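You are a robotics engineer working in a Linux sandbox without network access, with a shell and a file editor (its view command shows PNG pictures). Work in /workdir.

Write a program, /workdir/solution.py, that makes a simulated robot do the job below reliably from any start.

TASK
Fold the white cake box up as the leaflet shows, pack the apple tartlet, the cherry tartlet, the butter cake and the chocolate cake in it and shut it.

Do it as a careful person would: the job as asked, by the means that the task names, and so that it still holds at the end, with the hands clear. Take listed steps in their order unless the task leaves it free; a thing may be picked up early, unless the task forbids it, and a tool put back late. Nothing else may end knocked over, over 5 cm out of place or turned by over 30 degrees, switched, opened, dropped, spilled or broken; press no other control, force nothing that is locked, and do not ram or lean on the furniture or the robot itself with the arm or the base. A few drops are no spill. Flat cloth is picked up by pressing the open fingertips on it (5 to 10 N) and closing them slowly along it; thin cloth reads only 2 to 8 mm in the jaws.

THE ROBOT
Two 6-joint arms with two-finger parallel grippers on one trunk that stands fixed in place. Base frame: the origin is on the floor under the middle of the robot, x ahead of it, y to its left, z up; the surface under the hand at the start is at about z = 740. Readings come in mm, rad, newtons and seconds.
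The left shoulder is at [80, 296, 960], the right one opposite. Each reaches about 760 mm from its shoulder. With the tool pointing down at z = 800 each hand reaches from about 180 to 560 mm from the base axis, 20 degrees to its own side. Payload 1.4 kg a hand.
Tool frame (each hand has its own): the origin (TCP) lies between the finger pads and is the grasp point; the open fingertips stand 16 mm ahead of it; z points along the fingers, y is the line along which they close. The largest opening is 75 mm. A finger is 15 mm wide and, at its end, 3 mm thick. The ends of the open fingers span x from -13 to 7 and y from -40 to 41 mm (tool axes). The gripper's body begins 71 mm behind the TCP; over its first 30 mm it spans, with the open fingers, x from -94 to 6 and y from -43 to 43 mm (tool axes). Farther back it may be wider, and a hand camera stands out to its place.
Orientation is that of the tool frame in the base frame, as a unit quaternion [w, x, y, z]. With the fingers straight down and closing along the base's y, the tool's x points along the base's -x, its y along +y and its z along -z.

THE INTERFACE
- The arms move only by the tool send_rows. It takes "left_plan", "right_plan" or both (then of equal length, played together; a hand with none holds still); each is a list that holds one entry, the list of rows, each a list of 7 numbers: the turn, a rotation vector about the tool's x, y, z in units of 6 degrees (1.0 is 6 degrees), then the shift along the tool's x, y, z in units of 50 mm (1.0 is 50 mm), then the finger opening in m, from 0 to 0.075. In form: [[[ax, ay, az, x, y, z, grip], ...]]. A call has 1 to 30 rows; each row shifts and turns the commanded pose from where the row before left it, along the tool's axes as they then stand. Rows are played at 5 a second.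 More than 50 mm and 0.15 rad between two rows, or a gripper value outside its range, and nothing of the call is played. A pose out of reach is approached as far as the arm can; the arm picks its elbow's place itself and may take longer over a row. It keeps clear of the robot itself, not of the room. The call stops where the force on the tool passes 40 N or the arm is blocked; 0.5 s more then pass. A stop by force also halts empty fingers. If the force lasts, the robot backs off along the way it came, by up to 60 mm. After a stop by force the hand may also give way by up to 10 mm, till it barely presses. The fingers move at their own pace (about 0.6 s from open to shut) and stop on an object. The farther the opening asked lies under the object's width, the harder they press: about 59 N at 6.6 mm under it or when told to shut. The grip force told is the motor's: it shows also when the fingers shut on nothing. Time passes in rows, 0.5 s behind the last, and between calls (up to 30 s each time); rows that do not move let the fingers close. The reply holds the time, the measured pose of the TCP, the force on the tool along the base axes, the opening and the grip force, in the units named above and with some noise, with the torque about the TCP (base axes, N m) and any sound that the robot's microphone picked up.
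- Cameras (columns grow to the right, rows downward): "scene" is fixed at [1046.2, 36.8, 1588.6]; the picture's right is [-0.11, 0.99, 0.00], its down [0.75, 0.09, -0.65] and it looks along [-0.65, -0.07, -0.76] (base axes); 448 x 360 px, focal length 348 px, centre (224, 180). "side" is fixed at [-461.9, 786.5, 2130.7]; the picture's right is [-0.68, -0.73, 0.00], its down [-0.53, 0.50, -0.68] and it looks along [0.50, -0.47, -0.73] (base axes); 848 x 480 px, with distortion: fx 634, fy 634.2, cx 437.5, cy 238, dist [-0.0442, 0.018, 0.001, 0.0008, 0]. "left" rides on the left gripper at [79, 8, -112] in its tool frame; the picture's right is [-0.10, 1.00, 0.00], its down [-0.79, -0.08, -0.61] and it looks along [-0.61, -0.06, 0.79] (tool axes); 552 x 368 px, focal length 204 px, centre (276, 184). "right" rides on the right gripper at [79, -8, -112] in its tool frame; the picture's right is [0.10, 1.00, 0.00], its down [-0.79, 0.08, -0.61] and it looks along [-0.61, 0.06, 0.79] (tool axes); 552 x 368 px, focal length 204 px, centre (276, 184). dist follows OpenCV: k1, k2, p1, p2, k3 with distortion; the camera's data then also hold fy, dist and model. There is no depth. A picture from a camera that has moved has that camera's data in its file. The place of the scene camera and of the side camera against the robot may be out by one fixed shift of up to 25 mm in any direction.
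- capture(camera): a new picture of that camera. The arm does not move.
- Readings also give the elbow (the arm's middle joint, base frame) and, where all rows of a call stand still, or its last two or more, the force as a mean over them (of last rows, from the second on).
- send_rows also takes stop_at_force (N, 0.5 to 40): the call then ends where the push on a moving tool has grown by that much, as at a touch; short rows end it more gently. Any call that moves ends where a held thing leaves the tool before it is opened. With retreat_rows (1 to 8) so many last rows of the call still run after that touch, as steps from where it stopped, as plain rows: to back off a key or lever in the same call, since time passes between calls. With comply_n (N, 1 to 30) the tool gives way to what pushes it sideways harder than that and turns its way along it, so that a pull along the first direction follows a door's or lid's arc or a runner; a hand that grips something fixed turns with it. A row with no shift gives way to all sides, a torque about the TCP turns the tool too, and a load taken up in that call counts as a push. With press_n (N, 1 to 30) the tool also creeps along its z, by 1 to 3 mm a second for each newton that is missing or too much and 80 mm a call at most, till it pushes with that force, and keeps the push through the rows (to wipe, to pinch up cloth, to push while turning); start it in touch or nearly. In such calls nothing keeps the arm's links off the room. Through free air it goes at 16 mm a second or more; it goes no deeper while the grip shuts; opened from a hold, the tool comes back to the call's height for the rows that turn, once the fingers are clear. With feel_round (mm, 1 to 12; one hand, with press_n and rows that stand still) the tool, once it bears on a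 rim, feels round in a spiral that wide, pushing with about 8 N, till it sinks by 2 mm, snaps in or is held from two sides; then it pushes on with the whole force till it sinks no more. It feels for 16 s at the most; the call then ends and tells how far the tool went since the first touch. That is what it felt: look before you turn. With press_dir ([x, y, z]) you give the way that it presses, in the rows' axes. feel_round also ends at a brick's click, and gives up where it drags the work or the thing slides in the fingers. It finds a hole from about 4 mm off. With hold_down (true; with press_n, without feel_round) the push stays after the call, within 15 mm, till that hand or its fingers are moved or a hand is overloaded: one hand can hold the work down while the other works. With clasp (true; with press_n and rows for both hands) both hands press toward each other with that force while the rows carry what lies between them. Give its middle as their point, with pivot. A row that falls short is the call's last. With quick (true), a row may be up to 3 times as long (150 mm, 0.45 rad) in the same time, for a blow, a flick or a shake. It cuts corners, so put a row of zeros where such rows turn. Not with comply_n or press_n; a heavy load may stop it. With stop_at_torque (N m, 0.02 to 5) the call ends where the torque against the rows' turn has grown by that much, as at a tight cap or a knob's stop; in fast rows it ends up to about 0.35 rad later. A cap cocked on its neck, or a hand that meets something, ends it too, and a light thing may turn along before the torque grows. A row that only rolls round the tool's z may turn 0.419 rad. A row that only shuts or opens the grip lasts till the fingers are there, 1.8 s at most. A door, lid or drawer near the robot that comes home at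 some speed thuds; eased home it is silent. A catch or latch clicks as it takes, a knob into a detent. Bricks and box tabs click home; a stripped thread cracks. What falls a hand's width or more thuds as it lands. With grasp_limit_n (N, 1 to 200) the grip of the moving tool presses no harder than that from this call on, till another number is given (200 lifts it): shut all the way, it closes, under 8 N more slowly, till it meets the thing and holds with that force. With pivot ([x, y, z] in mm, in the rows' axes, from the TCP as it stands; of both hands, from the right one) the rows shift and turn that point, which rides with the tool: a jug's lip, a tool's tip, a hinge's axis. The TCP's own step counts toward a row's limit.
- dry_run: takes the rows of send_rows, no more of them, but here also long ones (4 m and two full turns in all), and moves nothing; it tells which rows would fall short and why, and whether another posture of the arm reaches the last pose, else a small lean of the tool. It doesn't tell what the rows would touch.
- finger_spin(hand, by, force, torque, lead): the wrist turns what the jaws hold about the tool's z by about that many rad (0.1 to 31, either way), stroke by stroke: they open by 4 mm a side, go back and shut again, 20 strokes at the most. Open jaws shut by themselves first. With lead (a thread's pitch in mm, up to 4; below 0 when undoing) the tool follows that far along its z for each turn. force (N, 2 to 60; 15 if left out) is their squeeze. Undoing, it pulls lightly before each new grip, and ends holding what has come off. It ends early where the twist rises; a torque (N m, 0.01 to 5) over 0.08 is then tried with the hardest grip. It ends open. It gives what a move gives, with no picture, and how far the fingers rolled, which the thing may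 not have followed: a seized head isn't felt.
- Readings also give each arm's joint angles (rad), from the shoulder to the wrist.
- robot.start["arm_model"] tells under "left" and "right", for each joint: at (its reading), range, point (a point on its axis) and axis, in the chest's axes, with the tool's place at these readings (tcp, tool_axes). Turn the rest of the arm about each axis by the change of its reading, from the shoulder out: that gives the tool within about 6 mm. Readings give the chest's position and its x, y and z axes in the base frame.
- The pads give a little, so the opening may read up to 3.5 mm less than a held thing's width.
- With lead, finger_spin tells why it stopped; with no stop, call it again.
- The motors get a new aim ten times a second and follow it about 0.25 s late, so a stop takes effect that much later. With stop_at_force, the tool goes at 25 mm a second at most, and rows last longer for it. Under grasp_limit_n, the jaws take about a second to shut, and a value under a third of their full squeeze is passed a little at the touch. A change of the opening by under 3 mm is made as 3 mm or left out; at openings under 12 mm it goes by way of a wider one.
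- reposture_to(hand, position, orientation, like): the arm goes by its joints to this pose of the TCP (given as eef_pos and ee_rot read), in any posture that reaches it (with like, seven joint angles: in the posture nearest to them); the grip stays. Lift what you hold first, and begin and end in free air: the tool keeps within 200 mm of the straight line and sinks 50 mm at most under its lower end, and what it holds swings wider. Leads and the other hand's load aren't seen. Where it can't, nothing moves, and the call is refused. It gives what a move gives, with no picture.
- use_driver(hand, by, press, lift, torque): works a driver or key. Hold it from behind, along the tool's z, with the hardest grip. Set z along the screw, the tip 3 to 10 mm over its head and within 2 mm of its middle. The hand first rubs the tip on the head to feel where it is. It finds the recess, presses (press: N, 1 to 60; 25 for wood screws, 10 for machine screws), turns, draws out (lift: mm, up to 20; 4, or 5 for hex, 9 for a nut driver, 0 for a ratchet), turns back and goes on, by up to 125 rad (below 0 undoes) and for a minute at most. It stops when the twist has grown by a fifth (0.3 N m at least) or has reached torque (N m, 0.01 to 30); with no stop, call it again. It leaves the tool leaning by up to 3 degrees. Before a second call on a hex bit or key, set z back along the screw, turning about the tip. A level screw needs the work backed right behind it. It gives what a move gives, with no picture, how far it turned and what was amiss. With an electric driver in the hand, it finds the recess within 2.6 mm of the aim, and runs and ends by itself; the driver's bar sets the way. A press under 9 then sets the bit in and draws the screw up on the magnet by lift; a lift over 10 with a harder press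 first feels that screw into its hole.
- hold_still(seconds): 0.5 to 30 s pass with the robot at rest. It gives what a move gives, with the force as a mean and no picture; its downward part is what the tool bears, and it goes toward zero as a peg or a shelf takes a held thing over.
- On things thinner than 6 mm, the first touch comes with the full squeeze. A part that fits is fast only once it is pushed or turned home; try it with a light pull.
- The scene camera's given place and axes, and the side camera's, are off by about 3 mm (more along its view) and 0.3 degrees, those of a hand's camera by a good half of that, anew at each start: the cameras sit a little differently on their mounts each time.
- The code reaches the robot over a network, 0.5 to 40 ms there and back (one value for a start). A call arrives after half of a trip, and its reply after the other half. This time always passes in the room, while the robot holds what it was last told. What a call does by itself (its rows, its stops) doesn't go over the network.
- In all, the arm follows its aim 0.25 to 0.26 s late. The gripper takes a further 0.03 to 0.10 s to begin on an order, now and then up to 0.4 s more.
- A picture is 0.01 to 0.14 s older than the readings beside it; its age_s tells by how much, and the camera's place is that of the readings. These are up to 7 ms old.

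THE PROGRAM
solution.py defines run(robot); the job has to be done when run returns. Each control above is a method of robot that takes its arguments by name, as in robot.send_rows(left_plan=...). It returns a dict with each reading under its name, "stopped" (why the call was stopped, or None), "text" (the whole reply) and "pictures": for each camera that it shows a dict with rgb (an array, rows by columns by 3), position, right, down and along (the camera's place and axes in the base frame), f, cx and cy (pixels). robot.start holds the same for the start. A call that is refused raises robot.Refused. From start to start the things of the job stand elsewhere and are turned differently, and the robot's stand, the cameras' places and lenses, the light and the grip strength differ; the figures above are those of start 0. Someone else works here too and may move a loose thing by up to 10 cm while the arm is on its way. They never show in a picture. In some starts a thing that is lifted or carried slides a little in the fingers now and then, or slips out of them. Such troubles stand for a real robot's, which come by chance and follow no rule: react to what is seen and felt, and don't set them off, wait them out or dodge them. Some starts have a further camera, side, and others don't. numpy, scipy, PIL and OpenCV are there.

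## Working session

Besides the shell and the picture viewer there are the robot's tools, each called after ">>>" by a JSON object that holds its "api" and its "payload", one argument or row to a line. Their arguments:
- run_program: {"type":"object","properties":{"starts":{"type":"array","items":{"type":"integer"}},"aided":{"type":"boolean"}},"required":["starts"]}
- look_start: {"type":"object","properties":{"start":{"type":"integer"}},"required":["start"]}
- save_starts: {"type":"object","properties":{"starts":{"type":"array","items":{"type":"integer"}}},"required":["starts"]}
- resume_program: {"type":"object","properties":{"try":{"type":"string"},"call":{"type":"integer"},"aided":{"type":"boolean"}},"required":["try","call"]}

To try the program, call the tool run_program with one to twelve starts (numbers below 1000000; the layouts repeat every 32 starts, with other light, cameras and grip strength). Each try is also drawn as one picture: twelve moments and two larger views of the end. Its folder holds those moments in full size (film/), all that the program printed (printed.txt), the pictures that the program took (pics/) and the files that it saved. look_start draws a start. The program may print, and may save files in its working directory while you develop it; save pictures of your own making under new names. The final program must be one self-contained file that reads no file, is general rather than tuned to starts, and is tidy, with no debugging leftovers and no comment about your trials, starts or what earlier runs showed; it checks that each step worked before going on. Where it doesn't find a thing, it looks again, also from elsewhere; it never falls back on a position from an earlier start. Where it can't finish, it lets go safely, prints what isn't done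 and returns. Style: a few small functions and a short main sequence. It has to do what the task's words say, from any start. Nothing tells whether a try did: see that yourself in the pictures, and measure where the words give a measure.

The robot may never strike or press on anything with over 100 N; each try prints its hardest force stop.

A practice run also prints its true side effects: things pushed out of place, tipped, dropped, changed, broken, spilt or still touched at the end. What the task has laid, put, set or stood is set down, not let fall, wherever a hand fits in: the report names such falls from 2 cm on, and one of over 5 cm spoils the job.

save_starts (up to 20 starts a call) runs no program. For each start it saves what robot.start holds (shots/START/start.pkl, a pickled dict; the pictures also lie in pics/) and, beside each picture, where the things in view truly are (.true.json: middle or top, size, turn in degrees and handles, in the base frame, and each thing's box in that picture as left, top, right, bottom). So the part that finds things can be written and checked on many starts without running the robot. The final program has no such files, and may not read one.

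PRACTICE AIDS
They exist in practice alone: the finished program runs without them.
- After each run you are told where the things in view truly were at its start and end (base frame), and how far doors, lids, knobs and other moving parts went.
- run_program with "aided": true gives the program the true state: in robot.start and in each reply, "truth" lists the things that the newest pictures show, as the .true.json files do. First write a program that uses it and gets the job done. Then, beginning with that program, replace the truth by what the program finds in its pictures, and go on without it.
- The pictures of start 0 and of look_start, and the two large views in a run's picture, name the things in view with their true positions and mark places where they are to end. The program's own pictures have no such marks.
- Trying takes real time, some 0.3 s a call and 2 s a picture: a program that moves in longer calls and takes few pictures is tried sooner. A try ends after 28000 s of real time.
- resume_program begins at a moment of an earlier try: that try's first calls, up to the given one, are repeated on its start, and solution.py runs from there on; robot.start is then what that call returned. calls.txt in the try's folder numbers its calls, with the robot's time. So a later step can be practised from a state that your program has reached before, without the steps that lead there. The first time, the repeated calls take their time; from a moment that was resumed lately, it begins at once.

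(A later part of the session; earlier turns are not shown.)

```bash
cd /workdir; cat src/i_pack.py src/j_shut.py src/k_main.py; cat dev/main.py; cat dev/grip.py
```

```text
BERTHS = [(-35, 31, 21), (35, 31, 21), (-35, -28, 21), (35, -28, 21)]
CAKE = np.array([(17 * np.cos(a), 17 * np.sin(a), -9) for a in np.radians(range(0, 360, 60))])


def packed(rig):
    """The tops of the cakes that are in the box, in its frame, and of those still to be set. Till all are in, one that is off its berth has to move first."""
    tops = np.array(spot_cakes(rig))
    local = apply(inv(rig.box), tops)
    inside = np.all(np.abs(local[:, :2]) < (78, 62), 1)
    done = inside if inside.all() else cdist(local, BERTHS).min(1) < 16
    return list(local[done]), [*tops[inside & ~done], *tops[~inside]]


def cake_blocks(tops):
    return [block(on_table(*top[:2], yaw), (-24, -14, 0), (24, 14, top[2] - TABLE)) for top in tops for yaw in (0, 60, 120)]


def gripping(arm, top, lean, width, scene, press=0):
    """Ways for the fingers to stand on either side of a cake, leaned that much about the line along which they close."""
    for yaw in range(-105, 106, 15):
        T = tool_at(top - (15 - lean / 12) * Z, arm.leaning(top, lean, yaw, yaw), TIP + (lean / 4.5 - 5) * X)
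        yield arm, abs(yaw) / 40, [(pose(up * Z) @ T, width, scene, -press * (up == 0) * Z) for up in (TABLE + 78 - top[2], 25, 0)], top


def packing(rig, inside, outside, least):
    """For each cake outside: what stands round it, the way to take it, and the way to set it in the box with the same lean."""
    inside, scene, boards, plans = [apply(rig.box, top) for top in inside], rig.scene(['floor']), rig.low, []
    for k, top in enumerate(outside):
        rig.low, ways = cake_blocks(inside + outside[k + 1:]), []
        berths = [berth for berth in apply(rig.box, BERTHS) if all(np.linalg.norm((berth - other)[:2]) > 42 for other in inside)]
        for arm, lean in itertools.product(rig.arms, (0, 10, 20, 28, 35, 42)):
            for score, take in rig.ranked(gripping(arm, top, lean, 75, scene, 10))[:1]:
                sets = ((arm, cost + n / 2, *rest) for n, berth in enumerate(berths) for _, cost, *rest in gripping(arm, berth, lean, 60, scene))
                ways += [(min(score, 12) + 2 * other - lean / 10, take, put) for other, put in rig.ranked(sets, least=least)[:1]]
        if ways:
            plans.append((rig.low, *max(ways, key=lambda way: way[0])[1:]))
            inside.append(plans[-1][2][3])
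    rig.low = boards
    return len(plans) == len(outside) and plans


def cake_near(view, top):
    seen = min((seen for *_, seen in view.cakes(top)), key=lambda seen: np.linalg.norm(seen - top), default=top + 99); log('  cake off', seen - top)
    if np.linalg.norm(seen - top) > 28:
        raise Trouble('a cake is not where it was')
    return seen


def take(rig, option):
    """Come over a cake, look where it is, feel how high it stands, grip it lightly and lift it."""
    arm, _, ((above, *_), _, (T, *_)), top = option
    rig.make_room(rig.other(arm))
    rig.travel(arm, above, 75)
    rig.go(arm, pose(32 * Z) @ T, step=10)
    view = rig.snap(arm); note_cake(rig, view, top)
    seen, presses = cake_near(view, top), np.r_[np.zeros(9), 2, 4, 6, 7, 7]
    rig.move(arm, [pose(seen - top + up * Z) @ T for up in (32, 32, 32, 26, 20, 14, 9, 5, 1, -2, -3, -3, -3, -3)], push=np.outer(presses, -Z))
    fingers = arm.balls(arm.q, arm.width)[0]
    seen = cake_near(view, np.r_[seen[:2], np.min(fingers[:, 2] - fingers[:, 3]) + CAKE_HEIGHT]); log('  felt top', seen[2] - top[2])
    T = pose(seen - top + Z) @ T
    rig.move(arm, [pose(up * Z) @ T for up in (0, 2, 4, 2, 0, 0)]); peek(rig, 'round', arm)
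    # The jaws close in steps too small to dent a cake; each needs a run-up.
    for width in (44.5, 43, 41.5):
        rig.move(arm, [T] * 5, [width + 5.5] + [width] * 4, grasp_limit_n=6); peek(rig, 'gripped', arm)
        if (force := rig.reply[arm.name + '_grip_force']) > 2.6:
            break
    if force < 1.3 or arm.width > 58:
        raise Trouble('missed a cake')
    arm.load, arm.source = np.c_[apply(inv(T), seen + CAKE), np.full(len(CAKE), 9)], T
    rig.go(arm, pose((seen - top) * (1, 1, 0)) @ above, step=8); peek(rig, 'lifted', arm)


def carry(rig, arm, T):
    """Take a cake straight across if that way is free."""
    way = arm.joints(np.array(line(arm.true(arm.aim), T, 20)))
    if rig.margin(arm, way, arm.width, rig.scene(), rig.body(rig.other(arm))).min() > 0:
        rig.go(arm, T, step=20)
    else:
        rig.travel(arm, T)


def set_down(rig, arm, T):
    rig.move(arm, [pose(up * Z) @ T for up in (54, 47, 40, 33, 26, 19, 12, 7, 3, 1, 0, -1)]); peek(rig, 'set', arm)
    arm.load = NO_LOAD
    rig.move(arm, [T] * 3 + line(T, pose(60 * Z) @ T, 8), 60, grasp_limit_n=200); peek(rig, 'left', arm)


def pack(rig, _):
    """Set each cake that is still outside on a free part of the box's floor, and count them again."""
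    inside, outside = packed(rig)
    plans = arrange(rig, 'pack the cakes', lambda least: packing(rig, inside, outside, least), [(390, 0, -75), (400, 0, -15)])
    box, boards = rig.box, rig.low
    for rig.low, grasp, (arm, _, stations, berth) in plans:
        log('plan pack', arm.name, grasp[3].round(), apply(inv(box), berth).round(), 'lean', np.degrees(np.arccos(-stations[0][0][2, 2])))
        take(rig, grasp)
        carry(rig, arm, rig.box @ inv(box) @ stations[0][0])
        rig.look(arm); peek(rig, 'over', arm)
        set_down(rig, arm, rig.box @ inv(box) @ stations[-1][0]); log('   cakes', true_cakes(rig))
    rig.low = boards
    rig.angles['cakes'] = len(packed(rig)[0])


LID = 'back', 'lid', 'flap', 'right wing', 'left wing', 'right back ear', 'left back ear'
BEAK = turn(X, 45) @ np.c_[Y, X, -Z]
CUP, POKE = 50, 27  # How far from their creases the lid and the flap are pushed.
AJAR, FED = {'back': 90, 'lid': 58}, ({'back': 86, 'lid': 66, 'flap': 104}, {'lid': 83})


def cupping(state, lean, flip, spare=0):
    """The open hand with one fingertip on the lid and, once that is well over, the other behind the back wall: pose, opening, lever."""
    F = panel_poses(np.eye(4), state)['lid']
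    over, angle = np.interp(state['back'] + state['lid'], (95, 130), (0, 1)), np.radians(max(state['lid'], 55))
    lever, span = 118 + over * (CUP - 118), (CUP * np.sin(angle) + 2, CUP * np.cos(angle) + 15)
    R = turn(X, -np.degrees(np.arctan2(span[1], span[0] + over * spare))) @ facing(Y, -Z, lean, flip)
    width = min(np.hypot(*span) + spare, 75)
    return tool_at(apply(F, [0, 120.7 + lever, -SKIN - 5 * abs(R[2, 0])]), R, TIP - flip * width / 2 * Y), width, lever


def shutting(rig, lids, flaps):
    """Ways to bring the lid over and down."""
    states = lids + flaps[::3]
    scenes = {k: rig.scene(LID, **states[k]) for k in np.linspace(0, len(states) - 1, 8).astype(int)}
    for arm, lean, flip in itertools.product(rig.arms, (0, -12, 12, -24, 24), (1, -1)):
        stations = [(*cupping(states[k], lean, flip, 28 * (k < len(lids)))[:2], scenes[k]) for k in scenes]
        stations = [(pose([0, 30, up]) @ stations[0][0], *stations[0][1:]) for up in (45, 0)] + stations
        yield arm, abs(lean) / 3, [(rig.box @ T, *rest) for T, *rest in stations], (lean, flip)


def poking(state, rest):
    """The shut fingers, set steeper than they rest, with their foremost corner against the flap."""
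    F = panel_poses(np.eye(4), state)['flap']
    return tool_at(apply(F, [0, 259 + POKE, -SKIN]), rest[:3, :3] @ turn(Y, -20), [6, 0, 16])


def tucking(rig, lids, flaps):
    """Ways for the shut fingers to lie on the front wall while the lid comes over, and then to push the flap in."""
    scenes = [rig.scene(DOUBLE, **state) for state in lids[::5]]
    for arm, swivel in itertools.product(rig.arms, (0, 10, -10, 20, -20)):
        T = tool_at([0, -70.5, 48], turn(Z, swivel) @ BEAK, [-10, 0, 10])
        stations = [(pose([0, -20, 40]) @ T, scenes[0])] + [(pose(6 * Z) @ T, scene) for scene in scenes]
        stations += [(pose([0, -20, 45]) @ poking(flaps[0], T), scenes[-1])]
        stations += [(poking(state, T), rig.scene(('lid', 'flap', *DOUBLE), **state)) for state in flaps[::5]]
        yield arm, abs(swivel) / 4, [(rig.box @ T, 0, scene) for T, scene in stations], T


def bring_over(rig, arm, style, lids):
    """Push the back wall up and the lid over, with as much force as the fingertip turns out to need, and set the other behind the wall."""
    start, more = cupping(lids[0], *style, 28)[0], 0
    steer(rig, arm, [(pose([0, y, z]) @ start, NO_PUSH, 75) for y, z in ((30, 30), (30, 15), (30, 0), (20, 0), (10, 0))])
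    for part in [*np.array_split(lids, 4), lids[-1:]]:
        rows = []
        for state in part:
            T, width, lever = cupping(state, *style, 28)
            normal = panel_poses(np.eye(4), state)['lid'][:3, 2]
            moment = 200 * min(1, 0.2 + (state['back'] + state['lid'] - lids[0]['back'] - lids[0]['lid']) / 40)
            rows.append((T, (moment / (lever + 47 * (state['back'] < 90)) + more) * normal, width))
        steer(rig, arm, rows)
        more = np.clip(more + 0.6 * arm.lag(rig.box[:3, :3] @ normal), -2, 3); log('   more', more)
    peek(rig, 'over', arm)
    steer(rig, arm, [(T, rows[-1][1], width) for T, width, _ in (cupping(state, *style, spare) for spare in (20, 13, 8, 4, 0, 0))])
    rig.angles = state; peek(rig, 'cupped', arm)


def rim_height(rig, arm):
    """Look how the lid stands, and tell how high its front edge is."""
    if not rig.search(arm, ['lid', 'flap'], []):
        raise Trouble('the lid is not to be seen')
    return apply(panel_poses(np.eye(4), rig.angles)['lid'], 259 * Y)[2]


def feed_in(rig, arm, style, helper, rest):
    """One hand pushes the flap in while the other lowers the lid; both learn the forces that keep them on their ways.
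    Tells whether the flap has got behind the front wall."""
    square_to = lambda panel, state: panel_poses(np.eye(4), state)[panel][:3, 2]
    rig.travel(helper, rig.box @ pose([0, -20, 45]) @ poking({**rig.angles, **AJAR}, rest))
    for _ in range(2):
        T, width, _ = cupping(AJAR, *style)
        rig.go(arm, rig.box @ T, width, rig.box[:3, :3] @ (2 * square_to('lid', AJAR)), step=4)
        rig.angles = {**rig.angles, **AJAR}
        rim_height(rig, helper)
    seen, B, heavier, more = rig.angles, rig.box[:3, :3], np.zeros(3), np.zeros(3)
    ahead, slack, states = np.clip(AJAR['lid'] - seen['lid'], -6, 6), arm.lag(B @ square_to('lid', seen)), sweep(seen, *FED, step=2)
    steer(rig, helper, [(pose([0, -by, 2.5 * by]) @ poking(seen, rest), NO_PUSH) for by in (14, 10, 7, 4, 2)]); peek(rig, f'touch {slack:.1f}', helper)

    def rows(state, fade=1, off=0):
        poke = 160 / POKE * (state['flap'] - seen['flap']) / (max(105, seen['flap'] / KEEPS) - seen['flap']) * square_to('flap', state) + more
        push = np.interp(state['flap'] + state['lid'], (160, 180), (2, 4)) * square_to('lid', state) + heavier
        T, width, _ = cupping({'back': 90, 'lid': state['back'] + state['lid'] - 90 + ahead}, *style)
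        return ((rig.box @ T, width, B @ [0, min(push[1], -0.7 * fade * poke[1]), push[2]]),
                (rig.box @ pose([0, -off, 0]) @ poking(state, rest), 0, fade * B @ poke))

    def play(steps):
        rig.together({hand: tuple(zip(*column)) for hand, column in zip((arm, helper), zip(*steps))})

    for n, part in enumerate(np.array_split(states, 12) + [states[-1:] * 2] * 4):
        play([rows(state) for state in part])
        rig.angles, down = part[-1], square_to('lid', part[-1]); peek(rig, f'flap {more} {heavier} {brief({k: part[-1][k] for k in LID[:3]}).replace("=", ":")}', helper)
        if low := n >= 11 and rim_height(rig, helper) < 79:
            break
        heavier += 0.5 * (arm.lag(B @ down) - slack) * down
        more += [0, *(0.5 * helper.lag(B @ way) for way in (Y, Z))] if n < 11 else [0, 0.7, -0.7]
    play([rows(states[-1], fade, off) for fade, off in ((0.6, 0), (0.3, 2), (0, 5), (0, 12), (0, 20), (0, 30))]); peek(rig, 'out', helper)
    rim_height(rig, helper)
    return low and (rig.angles['flap'] > 70 or rig.doubt['flap'] > 5)


def shut(rig, _):
    """Bring the lid over while the box is held by its front wall, feed the flap in and press the lid home."""
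    lids = sweep({'lid': 0, **rig.angles}, {'back': 90, 'lid': max(8, rig.angles.get('lid', 0))}, AJAR, step=4)
    flaps = sweep(lids[-1], *FED, step=3)
    plan = lambda least: best_pair(rig, shutting(rig, lids, flaps), lambda _: tucking(rig, lids, flaps), least)
    (arm, _, stations, style), (helper, _, posts, rest) = arrange(rig, 'shut the lid', plan, [(390, 0, 0), (460, 0, 0)])
    rig.make_room(arm)
    rig.travel(helper, *posts[0][:2])
    rig.look(helper)
    steer(rig, helper, [(pose(up * Z) @ rest, NO_PUSH) for up in (30, 20, 12, 6, 2)] + [(rest, -force * Z) for force in (2, 5, 8, 10)]); peek(rig, 'holding', helper)
    rig.travel(arm, *stations[0][:2])
    bring_over(rig, arm, style, lids)
    steer(rig, helper, [(rest, -5 * Z)] + [(pose([0, y, z]) @ rest, NO_PUSH) for y, z in ((0, 0), (0, 5), (-15, 8), (-30, 8), (-45, 8))])
    if not any(feed_in(rig, arm, style, helper, rest) for _ in range(3)):
        raise Trouble('the flap does not go in')
    T = pose([0, 16, 2]) @ rest
    rig.go(helper, rig.box @ pose([0, -45, 45]) @ T)
    steer(rig, helper, [(pose([0, y, z]) @ T, -force * Z) for y, z, force in (
        (-20, 45, 0), (0, 45, 0), (0, 35, 0), (0, 26, 1), (0, 18, 3), (0, 10, 4), (0, 4, 5), (0, 0, 7), (0, 0, 12))]); peek(rig, 'home', helper)
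    rig.go(arm, backed(arm.true(arm.aim), 50), 75)
    rig.wait(8)
    steer(rig, helper, [(pose(z * Z) @ T, -force * Z) for z, force in ((0, 8), (0, 4), (0, 0), (5, 0), (15, 0), (30, 0), (50, 0))]); peek(rig, 'shut', helper)
    rig.angles.update(back=88, lid=93, flap=86)
    survey(rig, LID[:3])


RAISED, UPRIGHT = 5.5, 76
# The steps in the leaflet's order: what to do, to which part, and how far that part has got when it is done.
STEPS = [*((pry, side, RAISED) for side in SIDES), *((bend, side, UPRIGHT) for side in SIDES),
         *((tuck, f'{hand} {end} ear', UPRIGHT) for hand in SIGN for end in ('front', 'back')),
         (tip_forward, 'front', 12), (close_front, 'tabs', 2),
         *((pry, wing, RAISED) for wing in WINGS), *((bend, wing, UPRIGHT) for wing in WINGS),
         (fold_flap, 'flap', 20), (pack, 'cakes', 4), (shut, 'lid', 172)]
LOOSE = {**{side: [side, *ears] for side, ears in CHILDREN.items()}, 'tabs': CHAIN, 'flap': LID[:3], 'cakes': (), 'lid': LID[:3]}


def withdraw(rig):
    """Let go of everything without harm; a cake goes back where it came from."""
    for arm in sorted(rig.arms, key=lambda arm: arm is rig.holder):
        with contextlib.suppress(Trouble):
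            if len(arm.load):
                carry(rig, arm, pose(54 * Z) @ arm.source)
                set_down(rig, arm, arm.source)
            elif arm.true()[2, 3] < TABLE + 170:
                release(rig, arm, min(75, arm.width + 24), grasp_limit_n=200)
    rig.holder, rig.lost, rig.angles = None, True, {name: a for name, a in rig.angles.items() if name not in MOVES}


def undone(rig, step):
    _, part, enough = step
    return rig.angles.get(part, 0) + rig.angles.get('back', 0) * (part == 'lid') < enough


def achieve(rig, step):
    """Try a step till it has worked, and tell whether it has. After trouble everything is looked at afresh,
    and an earlier step on the same panels that turns out to be undone is done again first."""
    before = STEPS[:STEPS.index(step)]
    loose, others = (list(LOOSE.get(part, [part])) for _, part, _ in (step, *(before or [step])[-1:]))
    for rig.tries in range(7):
        try:
            if rig.lost:
                survey(rig, loose + [name for name in others if rig.tries > 2 and name not in loose])
            if undone(rig, step):
                action, part, _ = next((first for first in before if first[1] in loose and undone(rig, first)), step)
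                log('STEP', action.__name__, part, rig.reply.get('t', '')); save(rig, f'{rig.robot.calls:03d}')
                action(rig, part)
            if not undone(rig, step):
                return True
            log('TROUBLE', 'only', rig.angles.get(step[1], 0))
        except Trouble as trouble:
            log('TROUBLE', trouble)
            withdraw(rig)
    return False


def work(rig, steps):
    left = list(itertools.dropwhile(lambda step: achieve(rig, step), steps))
    with contextlib.suppress(Trouble):
        rig.clear()
    for action, part, _ in left:
        print('Not done:', action.__name__.replace('_', ' '), part)


def run(robot):
    work(Rig(robot), STEPS)
def run(robot):
    work(Rig(Count(robot)), STEPS)
def run(robot):
    rig = Rig(Count(robot))
    survey(rig)
    tops = spot_cakes(rig)
    methods = [('P445', 8, 44.5, 200), ('P45', 8, 45, 200), ('P455', 8, 45.5, 200), ('P46', 8, 46, 200)]
    shift = int(abs(rig.place[0] + rig.place[1])) % 4
    rng = np.random.default_rng(1)
    for k, top in enumerate(tops):
        name, rows, aim, limit = methods[(k + shift) % 4]
        boards, rig.low = rig.low, cake_blocks([t for j, t in enumerate(tops) if j != k])
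        scene = rig.scene(['floor'])
        option = first(rig.ranked(o for arm in rig.arms for lean in (0, 10, 20, 28) for o in [(a, c + lean / 5, *r) for a, c, *r in gripping(arm, top, lean, 75, scene, 10)]))
        if not option:
            log('NO WAY', k); rig.low = boards; continue
        arm, _, ((above, *_), _, (T, *_)), top = option
        rig.make_room(rig.other(arm))
        rig.travel(arm, above, 75)
        rig.go(arm, pose(32 * Z) @ T, step=10)
        view = rig.snap(arm)
        seen, presses = cake_near(view, top), np.r_[np.zeros(9), 2, 4, 6, 7, 7]
        rig.move(arm, [pose(seen - top + up * Z) @ T for up in (32, 32, 32, 26, 20, 14, 9, 5, 1, -2, -3, -3, -3, -3)], push=np.outer(presses, -Z))
        fingers = arm.balls(arm.q, arm.width)[0]
        seen = cake_near(view, np.r_[seen[:2], np.min(fingers[:, 2] - fingers[:, 3]) + CAKE_HEIGHT])
        T0 = pose(seen - top + Z) @ T
        out = []
        def once(steps, **kw):
            rig.reply = rig.robot.send_rows(**{arm.name + '_plan': [[arm.row(*st) for st in steps]]}, **kw); rig.hear(rig.reply)
            st = rig.reply['stopped']
            if st: arm.rebase()
            return f"{arm.width}/{rig.reply[arm.name + '_grip_force']}" + ('S' + re.search(r'row (\d+)', st)[1] if st else '')
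        c = apply(T0, TIP); P = pose(np.zeros(3))
        for n in range(45):
            if n % 3 == 0:
                truth_now(rig, arm.name)
                ts = [np.array(t['centre']) for t in rig.truth if t['name'].endswith(('tartlet', 'cake'))]
                tc = min(ts, key=lambda t: np.linalg.norm((t - top)[:2])) if n == 0 else min(ts, key=lambda t: np.linalg.norm(t - last))
                if n == 0: tc0 = tc
                last = tc; ax = unit(T0[:3, 0] * (1, 1, 0)); P = pose(ax * ((tc - tc0) @ ax))
            T = P @ T0 @ pose([rng.uniform(-3, 3), rng.uniform(-3, 3), 0])
            T = swing(apply(T, TIP), Z, rng.uniform(-8, 8)) @ T
            rig.play({arm: [(arm.joints(pose(up * Z) @ T), 75, NO_PUSH) for up in (0, 0, 2, 4, 2, 0, 0)]}, grasp_limit_n=200)
            t0 = rig.reply['t']
            a = once([(arm.joints(T), aim + 3.2 * k, NO_PUSH) for k in (5, 4, 3, 2, 1, 0, 0)], grasp_limit_n=limit) + f"/{rig.reply['t'] - t0:.1f}"
            if 'S' not in a:
                a += '>' + once([(arm.joints(pose(up * Z) @ T), aim, NO_PUSH) for up in (4, 10, 18, 22)])
                truth_now(rig, arm.name)
                a += '^%d' % (min((np.array(t['centre']) for t in rig.truth if t['name'].endswith(('tartlet', 'cake'))), key=lambda t: np.linalg.norm((t - last)[:2]))[2] - 757)
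                once([(arm.joints(pose(up * Z) @ T), aim, NO_PUSH) for up in (16, 10, 4, 1, -1)])
            out.append(a)
            once([(arm.aim, 75, NO_PUSH)] * 2, grasp_limit_n=200)
        truth_now(rig, arm.name)
        log('GRIPS', name, k, arm.name, round(np.degrees(np.arccos(-T[2, 2]))), *out)
        log('TRUTH', [t for t in rig.truth if t['name'].endswith(('tartlet', 'cake'))])
        rig.play({arm: [(arm.joints(pose(up * Z) @ T), 75, NO_PUSH) for up in (0, 0, 0, 10, 20, 30, 45, 60)]}, grasp_limit_n=200)
        rig.low = boards
    rig.clear()
```

```bash
cd /workdir; grep -n "def take" -A22 dev/src_ctx16a/i_pack.py; cat tools/gr2.py; python3 tools/gr2.py 069 | cut -c1-330 | head -60
```

```text
51:def take(rig, option):
52-    """Come over a cake, look where it is, feel how high it stands, grip it lightly and lift it."""
53-    arm, _, ((above, *_), _, (T, *_)), top = option
54-    rig.make_room(rig.other(arm))
55-    rig.travel(arm, above, 75)
56-    rig.go(arm, pose(32 * Z) @ T, step=10)
57-    view = rig.snap(arm); note_cake(rig, view, top)
58-    seen, presses = cake_near(view, top), np.r_[np.zeros(9), 2, 4, 6, 7, 7]
59-    rig.move(arm, [pose(seen - top + up * Z) @ T for up in (32, 32, 32, 26, 20, 14, 9, 5, 1, -2, -3, -3, -3, -3)], push=np.outer(presses, -Z))
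60-    fingers = arm.balls(arm.q, arm.width)[0]
61-    seen = cake_near(view, np.r_[seen[:2], np.min(fingers[:, 2] - fingers[:, 3]) + CAKE_HEIGHT]); log('  felt top', seen[2] - top[2])
62-    T = pose(seen - top + Z) @ T
63-    rig.move(arm, [pose(up * Z) @ T for up in (0, 2, 4, 2, 0, 0)]); peek(rig, 'round', arm)
64-    rig.move(arm, [T] * 4, 42, grasp_limit_n=4); peek(rig, 'gripped', arm)
65-    if rig.reply[arm.name + '_grip_force'] < 1.3 or arm.width > 58:
66-        raise Trouble('missed a cake')
67-    arm.load, arm.source = np.c_[apply(inv(T), seen + CAKE), np.full(len(CAKE), 9)], T
68-    rig.go(arm, pose((seen - top) * (1, 1, 0)) @ above, step=8); peek(rig, 'lifted', arm)
69-
70-
71-def carry(rig, arm, T):
72-    """Take a cake straight across if that way is free."""
73-    way = arm.joints(np.array(line(arm.true(arm.aim), T, 20)))
import sys,re,glob,numpy as np
for d in sorted(glob.glob(f'/workdir/runs/{sys.argv[1]}_*')):
    for l in open(d+'/log.txt'):
        if not l.startswith('GRIPS'): continue
        w=l.split(); g=np.array([[float(x) for x in re.findall(r'[\d.]+',re.sub(r'S\d+','',t))[:3]] for t in w[5:]])
        odd=[f'{i}:{t}' for i,t in enumerate(w[5:]) if 'S' in t or g[i,1]>7 or ('^' in t and int(t.split('^')[1])<13)]
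        print(d[-4:],*w[1:5],'w %.1f %.1f F %.1f %.1f %.1f'%(g[:,0].min(),np.median(g[:,0]),g[:,1].min(),np.median(g[:,1]),g[:,1].max()),len(odd),*odd[:7])
1153 P455 0 left 0 w 43.6 44.5 F 0.0 2.2 10.5 40 0:44.5/3.6S7/2.3 1:45.7/0.1S7/1.9 2:43.7/3.2S7/2.0 4:43.9/2.9S7/2.0 5:43.9/2.7S7/2.0 7:44.5/2.1S7/2.0 8:43.9/3.3S7/2.0
1153 P46 1 left 0 w 44.3 45.7 F 0.8 1.6 9.1 30 0:44.3/3.3S7/1.9 1:44.6/9.1/2.7>45.7/0.0^0 3:44.6/1.8S7/2.1 5:44.8/1.3S7/2.1 6:44.6/2.2S7/2.1 7:45.7/1.2S7/2.1 8:44.6/3.0S7/2.0
1153 P445 2 right 28 w 42.7 44.3 F 0.5 1.9 4.4 38 0:44.3/0.5S7/2.1 1:44.5/1.8S7/2.2 2:44.5/1.8S7/2.2 3:44.5/1.7S7/2.2 4:44.5/2.1S7/2.2 6:44.5/1.0S7/2.2 8:42.8/3.2S7/2.0
1153 P45 3 right 0 w 43.2 43.7 F 0.0 3.3 5.6 28 0:43.2/5.6S7/2.1 1:43.4/4.8S7/2.5 2:43.4/5.6S7/1.9 4:43.6/4.8S7/2.0 5:45.0/0.0S7/2.1 7:43.7/3.3S7/2.4 8:43.7/3.3S7/2.0
1190 P46 0 left 0 w 45.2 46.0 F 2.2 3.0 4.0 43 0:45.2/3.4S7/2.0 1:46.0/2.8S7/2.2 2:45.6/3.2S7/2.1 3:45.6/3.5S7/2.3 4:45.6/2.9S7/2.1 5:45.2/2.8S7/2.1 6:46.0/3.6S7/2.2
1190 P445 1 left 0 w 44.1 44.1 F 3.3 4.6 5.7 42 0:44.5/5.2S7/2.3 1:44.5/4.2S7/2.3 2:44.5/3.5S7/2.2 3:44.5/4.6S7/2.3 4:44.5/4.3S7/2.2 5:44.5/4.3S7/2.1 6:44.5/5.4S7/2.3
1190 P45 2 right 0 w 44.5 44.8 F 2.6 3.4 4.3 43 0:44.5/3.7S7/2.0 1:44.8/2.6S7/2.3 2:44.5/3.3S7/2.0 3:44.5/3.5S7/2.1 4:44.8/2.8S7/2.1 5:44.8/3.9S7/2.2 6:44.5/3.4S7/2.0
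1190 P455 3 right 0 w 44.8 45.2 F 2.0 2.9 3.6 41 1:45.2/3.1S7/1.8 2:45.6/2.8S7/2.4 3:45.2/2.8S7/1.8 4:45.6/2.9S7/2.4 5:45.2/3.6S7/2.2 6:44.8/3.0S7/2.1 8:44.8/3.5S7/2.1
1290 P45 0 left 0 w 42.6 43.7 F 0.0 5.7 10.4 34 0:42.6/6.2S7/1.8 1:46.2/1.6S7/2.5 2:43.5/6.1S7/2.3 3:43.5/6.4S7/1.9 4:42.8/6.7S7/2.1 5:42.8/6.9S7/1.9 6:43.3/6.4S7/1.9
1290 P455 1 left 0 w 43.3 44.7 F 0.2 2.1 12.2 37 0:45.4/0.4S7/2.0 2:44.1/9.9/2.7>45.6/2.3^12 3:43.3/4.4S7/1.9 4:45.1/1.3S7/2.1 6:44.9/2.0S7/2.3 7:46.0/0.2S7/6.7 8:44.7/2.0S7/2.1
1290 P46 2 right 0 w 44.5 44.9 F 0.0 2.0 3.2 45 0:46.4/1.5/2.6>46.0/2.2S1^1 1:44.9/2.2S7/2.1 2:44.9/2.3S7/2.1 3:44.7/2.1S7/2.0 4:44.7/2.4S7/2.1 5:46.0/1.2S7/2.2 6:44.7/1.6S7/2.5
1290 P445 3 right 0 w 41.8 44.3 F 1.0 1.6 8.2 45 0:41.8/8.2S7/1.9 1:44.1/1.1S7/1.9 2:44.9/1.6/2.6>45.6/5.2S1^1 3:43.9/2.5S7/2.2 4:43.3/2.2S7/2.0 5:44.3/1.6S7/2.1 6:44.3/1.3S7/2.2
1356 P45 0 left 0 w 43.7 44.5 F 0.1 4.4 6.3 44 0:44.9/4.7S7/2.0 1:44.9/4.2S7/1.9 2:44.5/4.6S7/2.0 3:44.5/3.9S7/2.0 4:43.7/5.2S7/2.3 5:43.7/4.9S7/1.8 6:44.1/4.1S7/2.0
1356 P455 1 left 0 w 44.1 44.9 F 3.0 3.8 5.8 45 0:44.5/4.4S7/2.0 1:45.2/3.2S7/2.2 2:44.9/3.3S7/2.0 3:44.9/4.1S7/2.1 4:44.9/3.4S7/1.9 5:44.9/3.8S7/2.1 6:44.9/3.7S7/1.9
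1356 P46 2 right 0 w 44.9 45.2 F 1.7 3.1 4.1 24 1:45.6/2.7S7/2.1 2:45.6/2.6S7/2.1 3:44.9/2.5S7/2.0 6:45.6/2.4S7/2.0 9:45.6/2.4S7/2.1 10:45.6/3.2S7/2.1 11:45.2/3.4S7/2.5
```

```bash
cd /workdir; cat src/dbg.py; cat tools/r.sh tools/b2.sh tools/R; cat tools/grips.py
```

```text
import pickle
np.set_printoptions(precision=1, suppress=True, linewidth=190)
def log(*a):
    print(*[round(float(v), 1) if isinstance(v, (float, np.floating)) else v for v in a], file=open('log.txt', 'a'))
NAMES = {'front wall': 'front', 'wall top': 'top', 'inner wall': 'inner', 'back wall': 'back', 'lid flap': 'flap', 'right lid wing': 'right wing', 'left lid wing': 'left wing'}
def true_angles(tr):
    return {NAMES.get(t['name'][15:], t['name'][15:]): t['now'] for t in tr or [] if 'now' in t}
def true_box(tr):
    for t in tr or []:
        if t['name'] == 'white cake box': return np.array([*t['centre'], t['yaw'], t['tilt']])
def short(k): return ''.join(w[0] for w in k.split()) + ('' if ' ' in k else k[1:3])
def brief(a):
    return ' '.join(short(k) + f'={v:.1f}' for k, v in sorted(a.items()) if abs(v) > 1.6)
def record(rig, view, C, S, free, fit):
    n = rig.robot.calls
    pickle.dump(dict(pic=view.pic, C=C, S=S, free=free, angles=dict(rig.angles), truth=rig.truth, place=rig.place.copy(), pose=view.pose), open(f'look{n:03d}.pkl', 'wb'))
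    ta = true_angles(rig.truth)
    log(f'  look{n}', *getattr(view, 'stats', ()), *((fit[0], ' '.join(f"{short(k)}:{fit[2][k]:.0f}~{fit[3][k]:.0f}/{ta.get(k, 0):.0f}" for k in free if free[k] > 2.4 or abs(fit[2][k] - ta.get(k, fit[2][k])) > 4), 'BELIED' * int(view.belies(nudge(C, fit[0]), fit[2]))) if fit else ['none']))
def truth_now(rig, cam):
    rig.truth = rig.robot.capture(camera=cam).get('truth')
def peek(rig, tag, arm, cam=None):
    truth_now(rig, cam or arm.name); B = inv(rig.box)
    a, c = apply(B @ arm.true(), TIP), apply(B @ arm.true(arm.aim), TIP)
    log(f' {rig.robot.calls}', tag, 'off', a - c, np.degrees(rotvec((B @ arm.true())[:3, :3] @ (B @ arm.true(arm.aim))[:3, :3].T)), 'F', B[:3, :3] @ arm.force, 'w', arm.width, rig.reply[arm.name + '_grip_force'], 'oF', B[:3, :3] @ rig.other(arm).force,
        '|', true_box(rig.truth), brief(true_angles(rig.truth)), *rig.robot.heard); rig.robot.heard.clear()
def save(rig, name):
    d = {k: v for k, v in rig.__dict__.items() if k not in ('robot', 'reply', 'view', 'last', 'eyes')}
    d['arms'] = [a.__dict__ for a in rig.arms]; d['holder'] = rig.holder and rig.holder.name
    d['calls'] = rig.robot.calls
    pickle.dump(d, open(name + '.pkl', 'wb'))
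    log('SAVED', name, 'at call', rig.robot.calls)
class Count:
    def __init__(self, robot, n=0):
        self.r, self.calls, self.start, self.Refused = robot, n, robot.start, robot.Refused
        self.heard = []
    def __getattr__(self, k):
        def f(**kw):
            self.calls += 1
            r = getattr(self.r, k)(**kw)
            self.heard += [f'{key}={v}' for key, v in r.items() if not key.startswith(('left', 'right', 'chest')) and key not in ('t', 'text', 'pictures', 'truth', 'stops so far', 'stopped') and v and not key.startswith('stopped')]
            return r
        return f
def load(robot, f):
    d = pickle.load(open('/workdir/runs/' + f + '.pkl', 'rb'))
    rig = Rig.__new__(Rig)
    rig.__dict__.update(d)
    rig.robot = robot and Count(robot, d['calls'])
    rig.arms = []
    for a in d['arms']:
        arm = Arm.__new__(Arm); arm.load = NO_LOAD; arm.__dict__.update(a); rig.arms.append(arm)
    rig.holder = {a.name: a for a in rig.arms}.get(d['holder'])
    rig.__dict__.setdefault('tall', []); rig.__dict__.setdefault('low', list(d.get('things', {}).values())); rig.__dict__.setdefault('table', None)
    for k, v in dict(doubt={}, tries=0, lost=False).items(): rig.__dict__.setdefault(k, v)
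    start = pickle.load(open('/workdir/shots/0/start.pkl', 'rb')); rig.eyes = {}
    for arm in rig.arms:
        arm.__dict__.setdefault('beyond', arm.aim); rig.eyes[arm] = rig.view(Arm(start, arm.name), start)
    rig.reply = robot and robot.start; rig.__dict__.setdefault('force', 0)
    return rig
def true_things(rig, start):
    import json, glob
    th = {t['name']: t for f in glob.glob(f'/workdir/shots/{start % 32}/pics/*.true.json') for t in json.load(open(f))['things']}
    rig.place = np.array([*th['white cake box']['centre'][:2], th['white cake box']['yaw']])
    for pair in (('apple tartlet', 'cherry tartlet'), ('butter cake', 'chocolate cake')):
        a, b = (np.array(th[n]['centre'][:2]) for n in pair)
        rig.low.append(block(on_table(*(a + b) / 2, np.degrees(np.arctan2(*(b - a)[::-1]))), (-88, -48, 0), (88, 48, 28)))
def cheat(rig, cam='scene'):
    truth_now(rig, cam); a = true_angles(rig.truth); rig.angles.update(a); log('  cheat', true_box(rig.truth), brief(a))

def begin(robot):
    """A rig placed by the true positions of the layout that the start's truth matches."""
    import json, glob
    rig = Rig(Count(robot))
    tb = true_box(robot.start['truth'])
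    def dist(n):
        for f in glob.glob(f'/workdir/shots/{n}/pics/*.true.json'):
            b = true_box(json.load(open(f))['things'])
            if b is not None: return np.abs(b - tb).sum()
    rig.layout = min(range(32), key=dist)
    true_things(rig, rig.layout)
    return rig
def why(rig, option, others=()):
    arm, out = option[0], {}
    for i, (T, width, scene, *_) in enumerate(option[2]):
        q = arm.joints(T); fingers, hand, links, hull = arm.balls(q, width, T); body = np.r_[hand, links]; things = [*STAND, *rig.tall, *rig.low]
        sl = np.degrees(np.r_[np.minimum(q - arm.range[:, 0], arm.range[:, 1] - q), q[2] - 0.45])
        parts = {f'J{sl.argmin() + 1}': 2.5 * sl.min(), 'body-things': room(body, [TOP, *things]) - 5, 'body-box': room(body, scene[0]) - 5, 'fing-things': room(fingers, things) - 3, 'fing-box': 4 * room(fingers, scene[1]),
                 'fing-table': 4 * (min(fingers[:, 2] - fingers[:, 3]) - TABLE + 7), 'self': apart(body[:len(HAND)], body[len(HAND) + 4:]) + 10, 'stand': room(hull, STAND) - 10}
        if len(others): parts.update({'other': apart(hull, others) - 15})
        for k, v in parts.items():
            if v < out.get(k, (20,))[0]: out[k] = round(v), i
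    return out
def whynot(rig, options, others=(), n=6):
    rows = [(o, why(rig, o, others)) for o in options]
    rows.sort(key=lambda r: -min([v[0] for v in r[1].values()], default=20))
    for o, w in rows[:n]: print(o[0].name, round(o[1], 1), w)
    return [r[0] for r in rows]
def note_views(rig, views):
    pickle.dump(dict(views=[(v.pic, v.pose) for v in views], place=rig.place, angles=rig.angles), open(f'views{rig.robot.calls:03d}.pkl', 'wb'))
    log('survey', rig.place, true_box(rig.truth), 'low', len(rig.low), 'tall', len(rig.tall))
def true_cakes(rig):
    B = inv(on_table(*true_box(rig.truth)[[0, 1, 3]])) if true_box(rig.truth) is not None else np.eye(4)
    return [(t['name'][:4], apply(B, t['centre']).round(), t.get('tilt')) for t in rig.truth or [] if t['name'].endswith(('tartlet', 'cake'))]
def note_cake(rig, view, top):
    pickle.dump(dict(pic=view.pic, pose=view.pose, truth=rig.truth, top=top), open(f'cake{rig.robot.calls:03d}.pkl', 'wb'))

def harmless(f):
    def g(*a, **k):
        try: return f(*a, **k)
        except Exception as e: log('DEBUG ERROR', f.__name__, repr(e))
    return g
record, peek, save, note_views, true_cakes, note_cake = map(harmless, (record, peek, save, note_views, true_cakes, note_cake))
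#!/bin/bash
# r.sh "{'059_start885/538': 16, '059_start1059/085': (1, 4)}"
cd /workdir; echo "RESUMES = $1" > /tmp/res.py; tools/b2.sh /tmp/res.py dev/r.py
#!/bin/bash
cd /workdir; cat src/[a-k]_*.py src/dbg.py "$@" > solution.py; python3 -c "import solution"
#!/usr/bin/env python3
"""R NNN: one line or so per start of a run."""
import sys, glob, re, os
n = sys.argv[1] if sys.argv[1:] else sorted(os.listdir('/workdir/runs'))[-1][:3]
for d in sorted(glob.glob(f'/workdir/runs/{n}_*'), key=lambda d: int(d.split('start')[1])):
    L = open(d + '/log.txt').read().splitlines() if os.path.exists(d + '/log.txt') else []
    out, step = [], ''
    for l in L:
        if l.startswith('STEP'): step = ' '.join(l.split()[1:-1])
        if l.startswith('SAVED'): num = l.split()[1]
        if l.startswith('TROUBLE'): out.append(f'[{num if step else ""} {step}: {l[8:]}]')
        if 'DEBUG ERROR' in l: out.append(l[:80])
    pr = open(d + '/printed.txt').read().strip().splitlines() if os.path.exists(d + '/printed.txt') else []
    print(d.split('start')[1], 'steps', sum(l.startswith('STEP') for l in L), 'moves', sum(l.startswith('plan move') for l in L), 'stops', sum(l.startswith('STOP') and 'left the tool' not in l for l in L), 'short', sum(l.startswith('SHORT') for l in L), ' '.join(out)[:600], '|', (pr[0] + ' .. ' + pr[-1] if pr else '')[:150])
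import sys, glob, re
for d in sorted(g for n in sys.argv[1:] for g in glob.glob(f'/workdir/runs/{n}_*')):
    out = []
    for l in open(d + '/log.txt'):
        if l.startswith('plan pack') and 'lean' in l: out.append('|' + l.split()[2][0] + l.split()[-1][:-2])
        if m := re.search(r' (gripped|lifted|set) off.* w ([\d.]+) ([\d.]+) oF', l):
            if out and (m[1] != 'set' or float(m[2]) < 47 and float(m[2]) > 38 and len(out) and 'lifted' in last): out.append(f'{m[2]}/{m[3]}' if m[1] != 'lifted' else '')
            last = m[1]
        if l.startswith('STOP') and out and last != 'set': out.append('S')
        if l.startswith('STEP shut'): break
    if out: print(d.split('/')[-1].replace('start', ''), ' '.join(filter(None, out)))
```

```bash
cd /workdir; python3 tools/grips.py 057 058 059 | cut -c1-200
sed -i "s/methods = .*/methods = [('L4a45', 6, 45, 4), ('L4a44', 6, 44, 4), ('L3a45', 6, 45, 3), ('L25a44', 6, 44, 2.5)]/" dev/grip.py
sed -i "s/a = once(\[(arm.joints(T), aim + 3.2 \* k, NO_PUSH) for k in (5, 4, 3, 2, 1, 0, 0)\], grasp_limit_n=limit)/a = once([(arm.joints(T), aim, NO_PUSH)] * rows, grasp_limit_n=limit)/" dev/grip.py; grep -n "a = once" dev/grip.py; sed -i 's/for n in range(45)/for n in range(40)/' dev/grip.py; tools/b2.sh dev/grip.py
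```

```text
057_112 |l0 44.4/4.2 44.4/4.6 |l28 45.4/4.5 45.4/3.6 |r20 42.6/4.1 42.6/4.5 |r20 42.2/4.3 42.2/4.7
057_145 |l0 45.1/3.7 44.9/4.1 |l20 44.2/4.1 44.2/4.0 |r20 44.4/2.5 44.4/2.5 |r10 41.5/5.7 41.5/6.0
057_211 |l20 44.9/4.7 44.9/3.9 |l0 44.2/3.3 44.2/3.3 |r28 44.9/3.2 44.6/3.3 |r28 43.9/3.6 43.9/3.7
057_278 |l0 45.2/4.5 45.2/3.8 |l20 45.2/4.0 45.2/4.5 |r10 44.8/3.8 44.8/3.9 |r10 44.1/4.2 44.1/4.2
057_314 |l10 45.4/4.4 45.8/3.6 |l0 45.1/4.5 44.8/3.9 |r20 43.8/2.9 43.8/3.6 |r28 44.2/2.9 44.2/3.4
057_386 |l0 45.2/3.6 45.2/4.4 |l20 45.5/3.9 45.5/3.7 |r20 44.7/3.3 44.7/2.8 |r20 43.7/3.1 43.7/4.0
058_453 |l20 44.9/3.9 44.9/3.8 |l0 45.4/4.1 45.4/4.6 |r28 43.7/4.0 43.7/4.0 |l42 |r35 |r35 |r42 43.5/3.6 43.5/3.6
058_527 |l0 46.4/2.9 46.4/2.8 |l20 45.4/3.7 45.4/4.3 |r10 44.0/4.5 44.0/4.9 |r10 45.1/3.0 45.1/3.5 |r35 42.9/5.4 42.9/5.4
058_562 |l0 46.4/3.0 46.3/2.8 |l10 45.3/3.5 45.3/3.4 |r10 44.0/4.3 44.0/4.0 |r28 42.8/5.4 42.9/5.5
058_596 |l0 42.9/6.6 42.6/5.3 |l10 44.9/3.0 44.9/3.1 |r10 44.7/3.8 44.7/4.0 |r28 44.1/4.3 44.1/3.9
058_629 |l28 46.4/2.6 46.4/2.7 |l0 45.1/3.3 45.1/3.2 |r20 42.1/6.5 42.2/6.8 |r10 44.8/2.7 44.8/3.5
058_696 |l0 44.2/3.6 44.2/3.4 |l20 44.9/3.5 44.9/3.7 |r20 44.6/3.7 44.6/3.7 |r28 44.2/4.4 44.2/4.3
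058_729 |l0 45.2/3.9 45.2/3.8 |l20 45.2/3.8 45.2/4.0 |r10 44.9/3.2 44.9/3.0 |r10 43.7/3.3 43.7/3.1
058_764 |l0 44.5/5.0 44.5/4.8 |l20 46.2/2.5 46.2/2.9 |r20 44.5/3.7 44.5/3.6 |r20 44.9/3.4 44.9/3.1
058_799 |l0 44.8/4.0 44.8/3.3 |l10 44.9/3.4 44.9/3.5 |r20 44.8/2.9 44.8/3.6 |r20 43.8/4.0 43.7/3.6
059_1021 |l20 44.0/3.4 44.0/4.0 |l0 44.8/3.7 44.8/2.9 |r28 44.8/3.1 44.8/3.5 |r28 44.0/4.4 44.0/4.2
059_1054 |l0 45.6/4.3 45.4/2.9 |l20 45.2/3.2 45.2/3.3 |r10 44.2/4.5 44.2/4.2 |r10 45.0/3.9 45.2/3.4
059_1092 |l0 45.3/3.7 45.3/3.4 |l10 45.3/3.4 45.3/4.0 |r28 44.4/2.4 S |r10 43.5/2.8 43.5/2.8 |r20 43.5/2.6 43.5/3.3
059_1127 |l0 45.1/4.9 45.1/4.6 |l10 45.1/4.6 45.1/4.7 |r20 44.4/2.8 44.4/3.1 |r10 42.5/14.4 S |r20 S 42.2/2.7 42.2/1.8
059_416 |l0 44.8/3.2 45.0/3.0 |l10 45.1/3.3 45.1/3.2 |r20 43.5/4.1 43.7/4.6 |r20 44.5/3.4 44.5/3.0
059_494 |l0 45.0/3.9 45.0/3.6 |l20 45.4/4.8 45.3/3.9 |r10 44.5/2.9 44.5/2.8 |r10 43.4/3.6 43.4/3.7
059_663 |l0 45.3/4.3 45.3/4.3 |l20 45.3/3.7 45.3/4.3 |r20 44.4/4.0 44.4/3.7 |r20 44.9/3.2 44.9/3.9
059_885 |l28 45.5/3.3 45.5/3.2 |l10 46.4/2.6 46.4/2.7 |r20 44.9/2.7 44.9/3.8 |r28 44.0/4.5 44.0/3.7
059_901 |l0 45.2/4.8 45.2/4.8 |l10 45.4/4.2 45.4/5.1 |r20 42.6/5.0 42.6/5.7 |r20 43.6/4.1 43.6/3.8
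059_943 |l0 45.6/4.5 45.6/4.3 |l20 45.1/4.8 45.1/3.9 |r20 44.9/3.5 44.9/3.6 |r10 44.2/4.2 44.2/5.3
059_987 |l0 45.1/4.4 45.1/4.1 |r20 |r20 |l20 45.4/4.6 45.4/4.0 |r20 45.1/2.6 45.1/2.5 |r28 45.0/2.9 45.0/2.6
43:            a = once([(arm.joints(T), aim, NO_PUSH)] * rows, grasp_limit_n=limit) + f"/{rig.reply['t'] - t0:.1f}"
```

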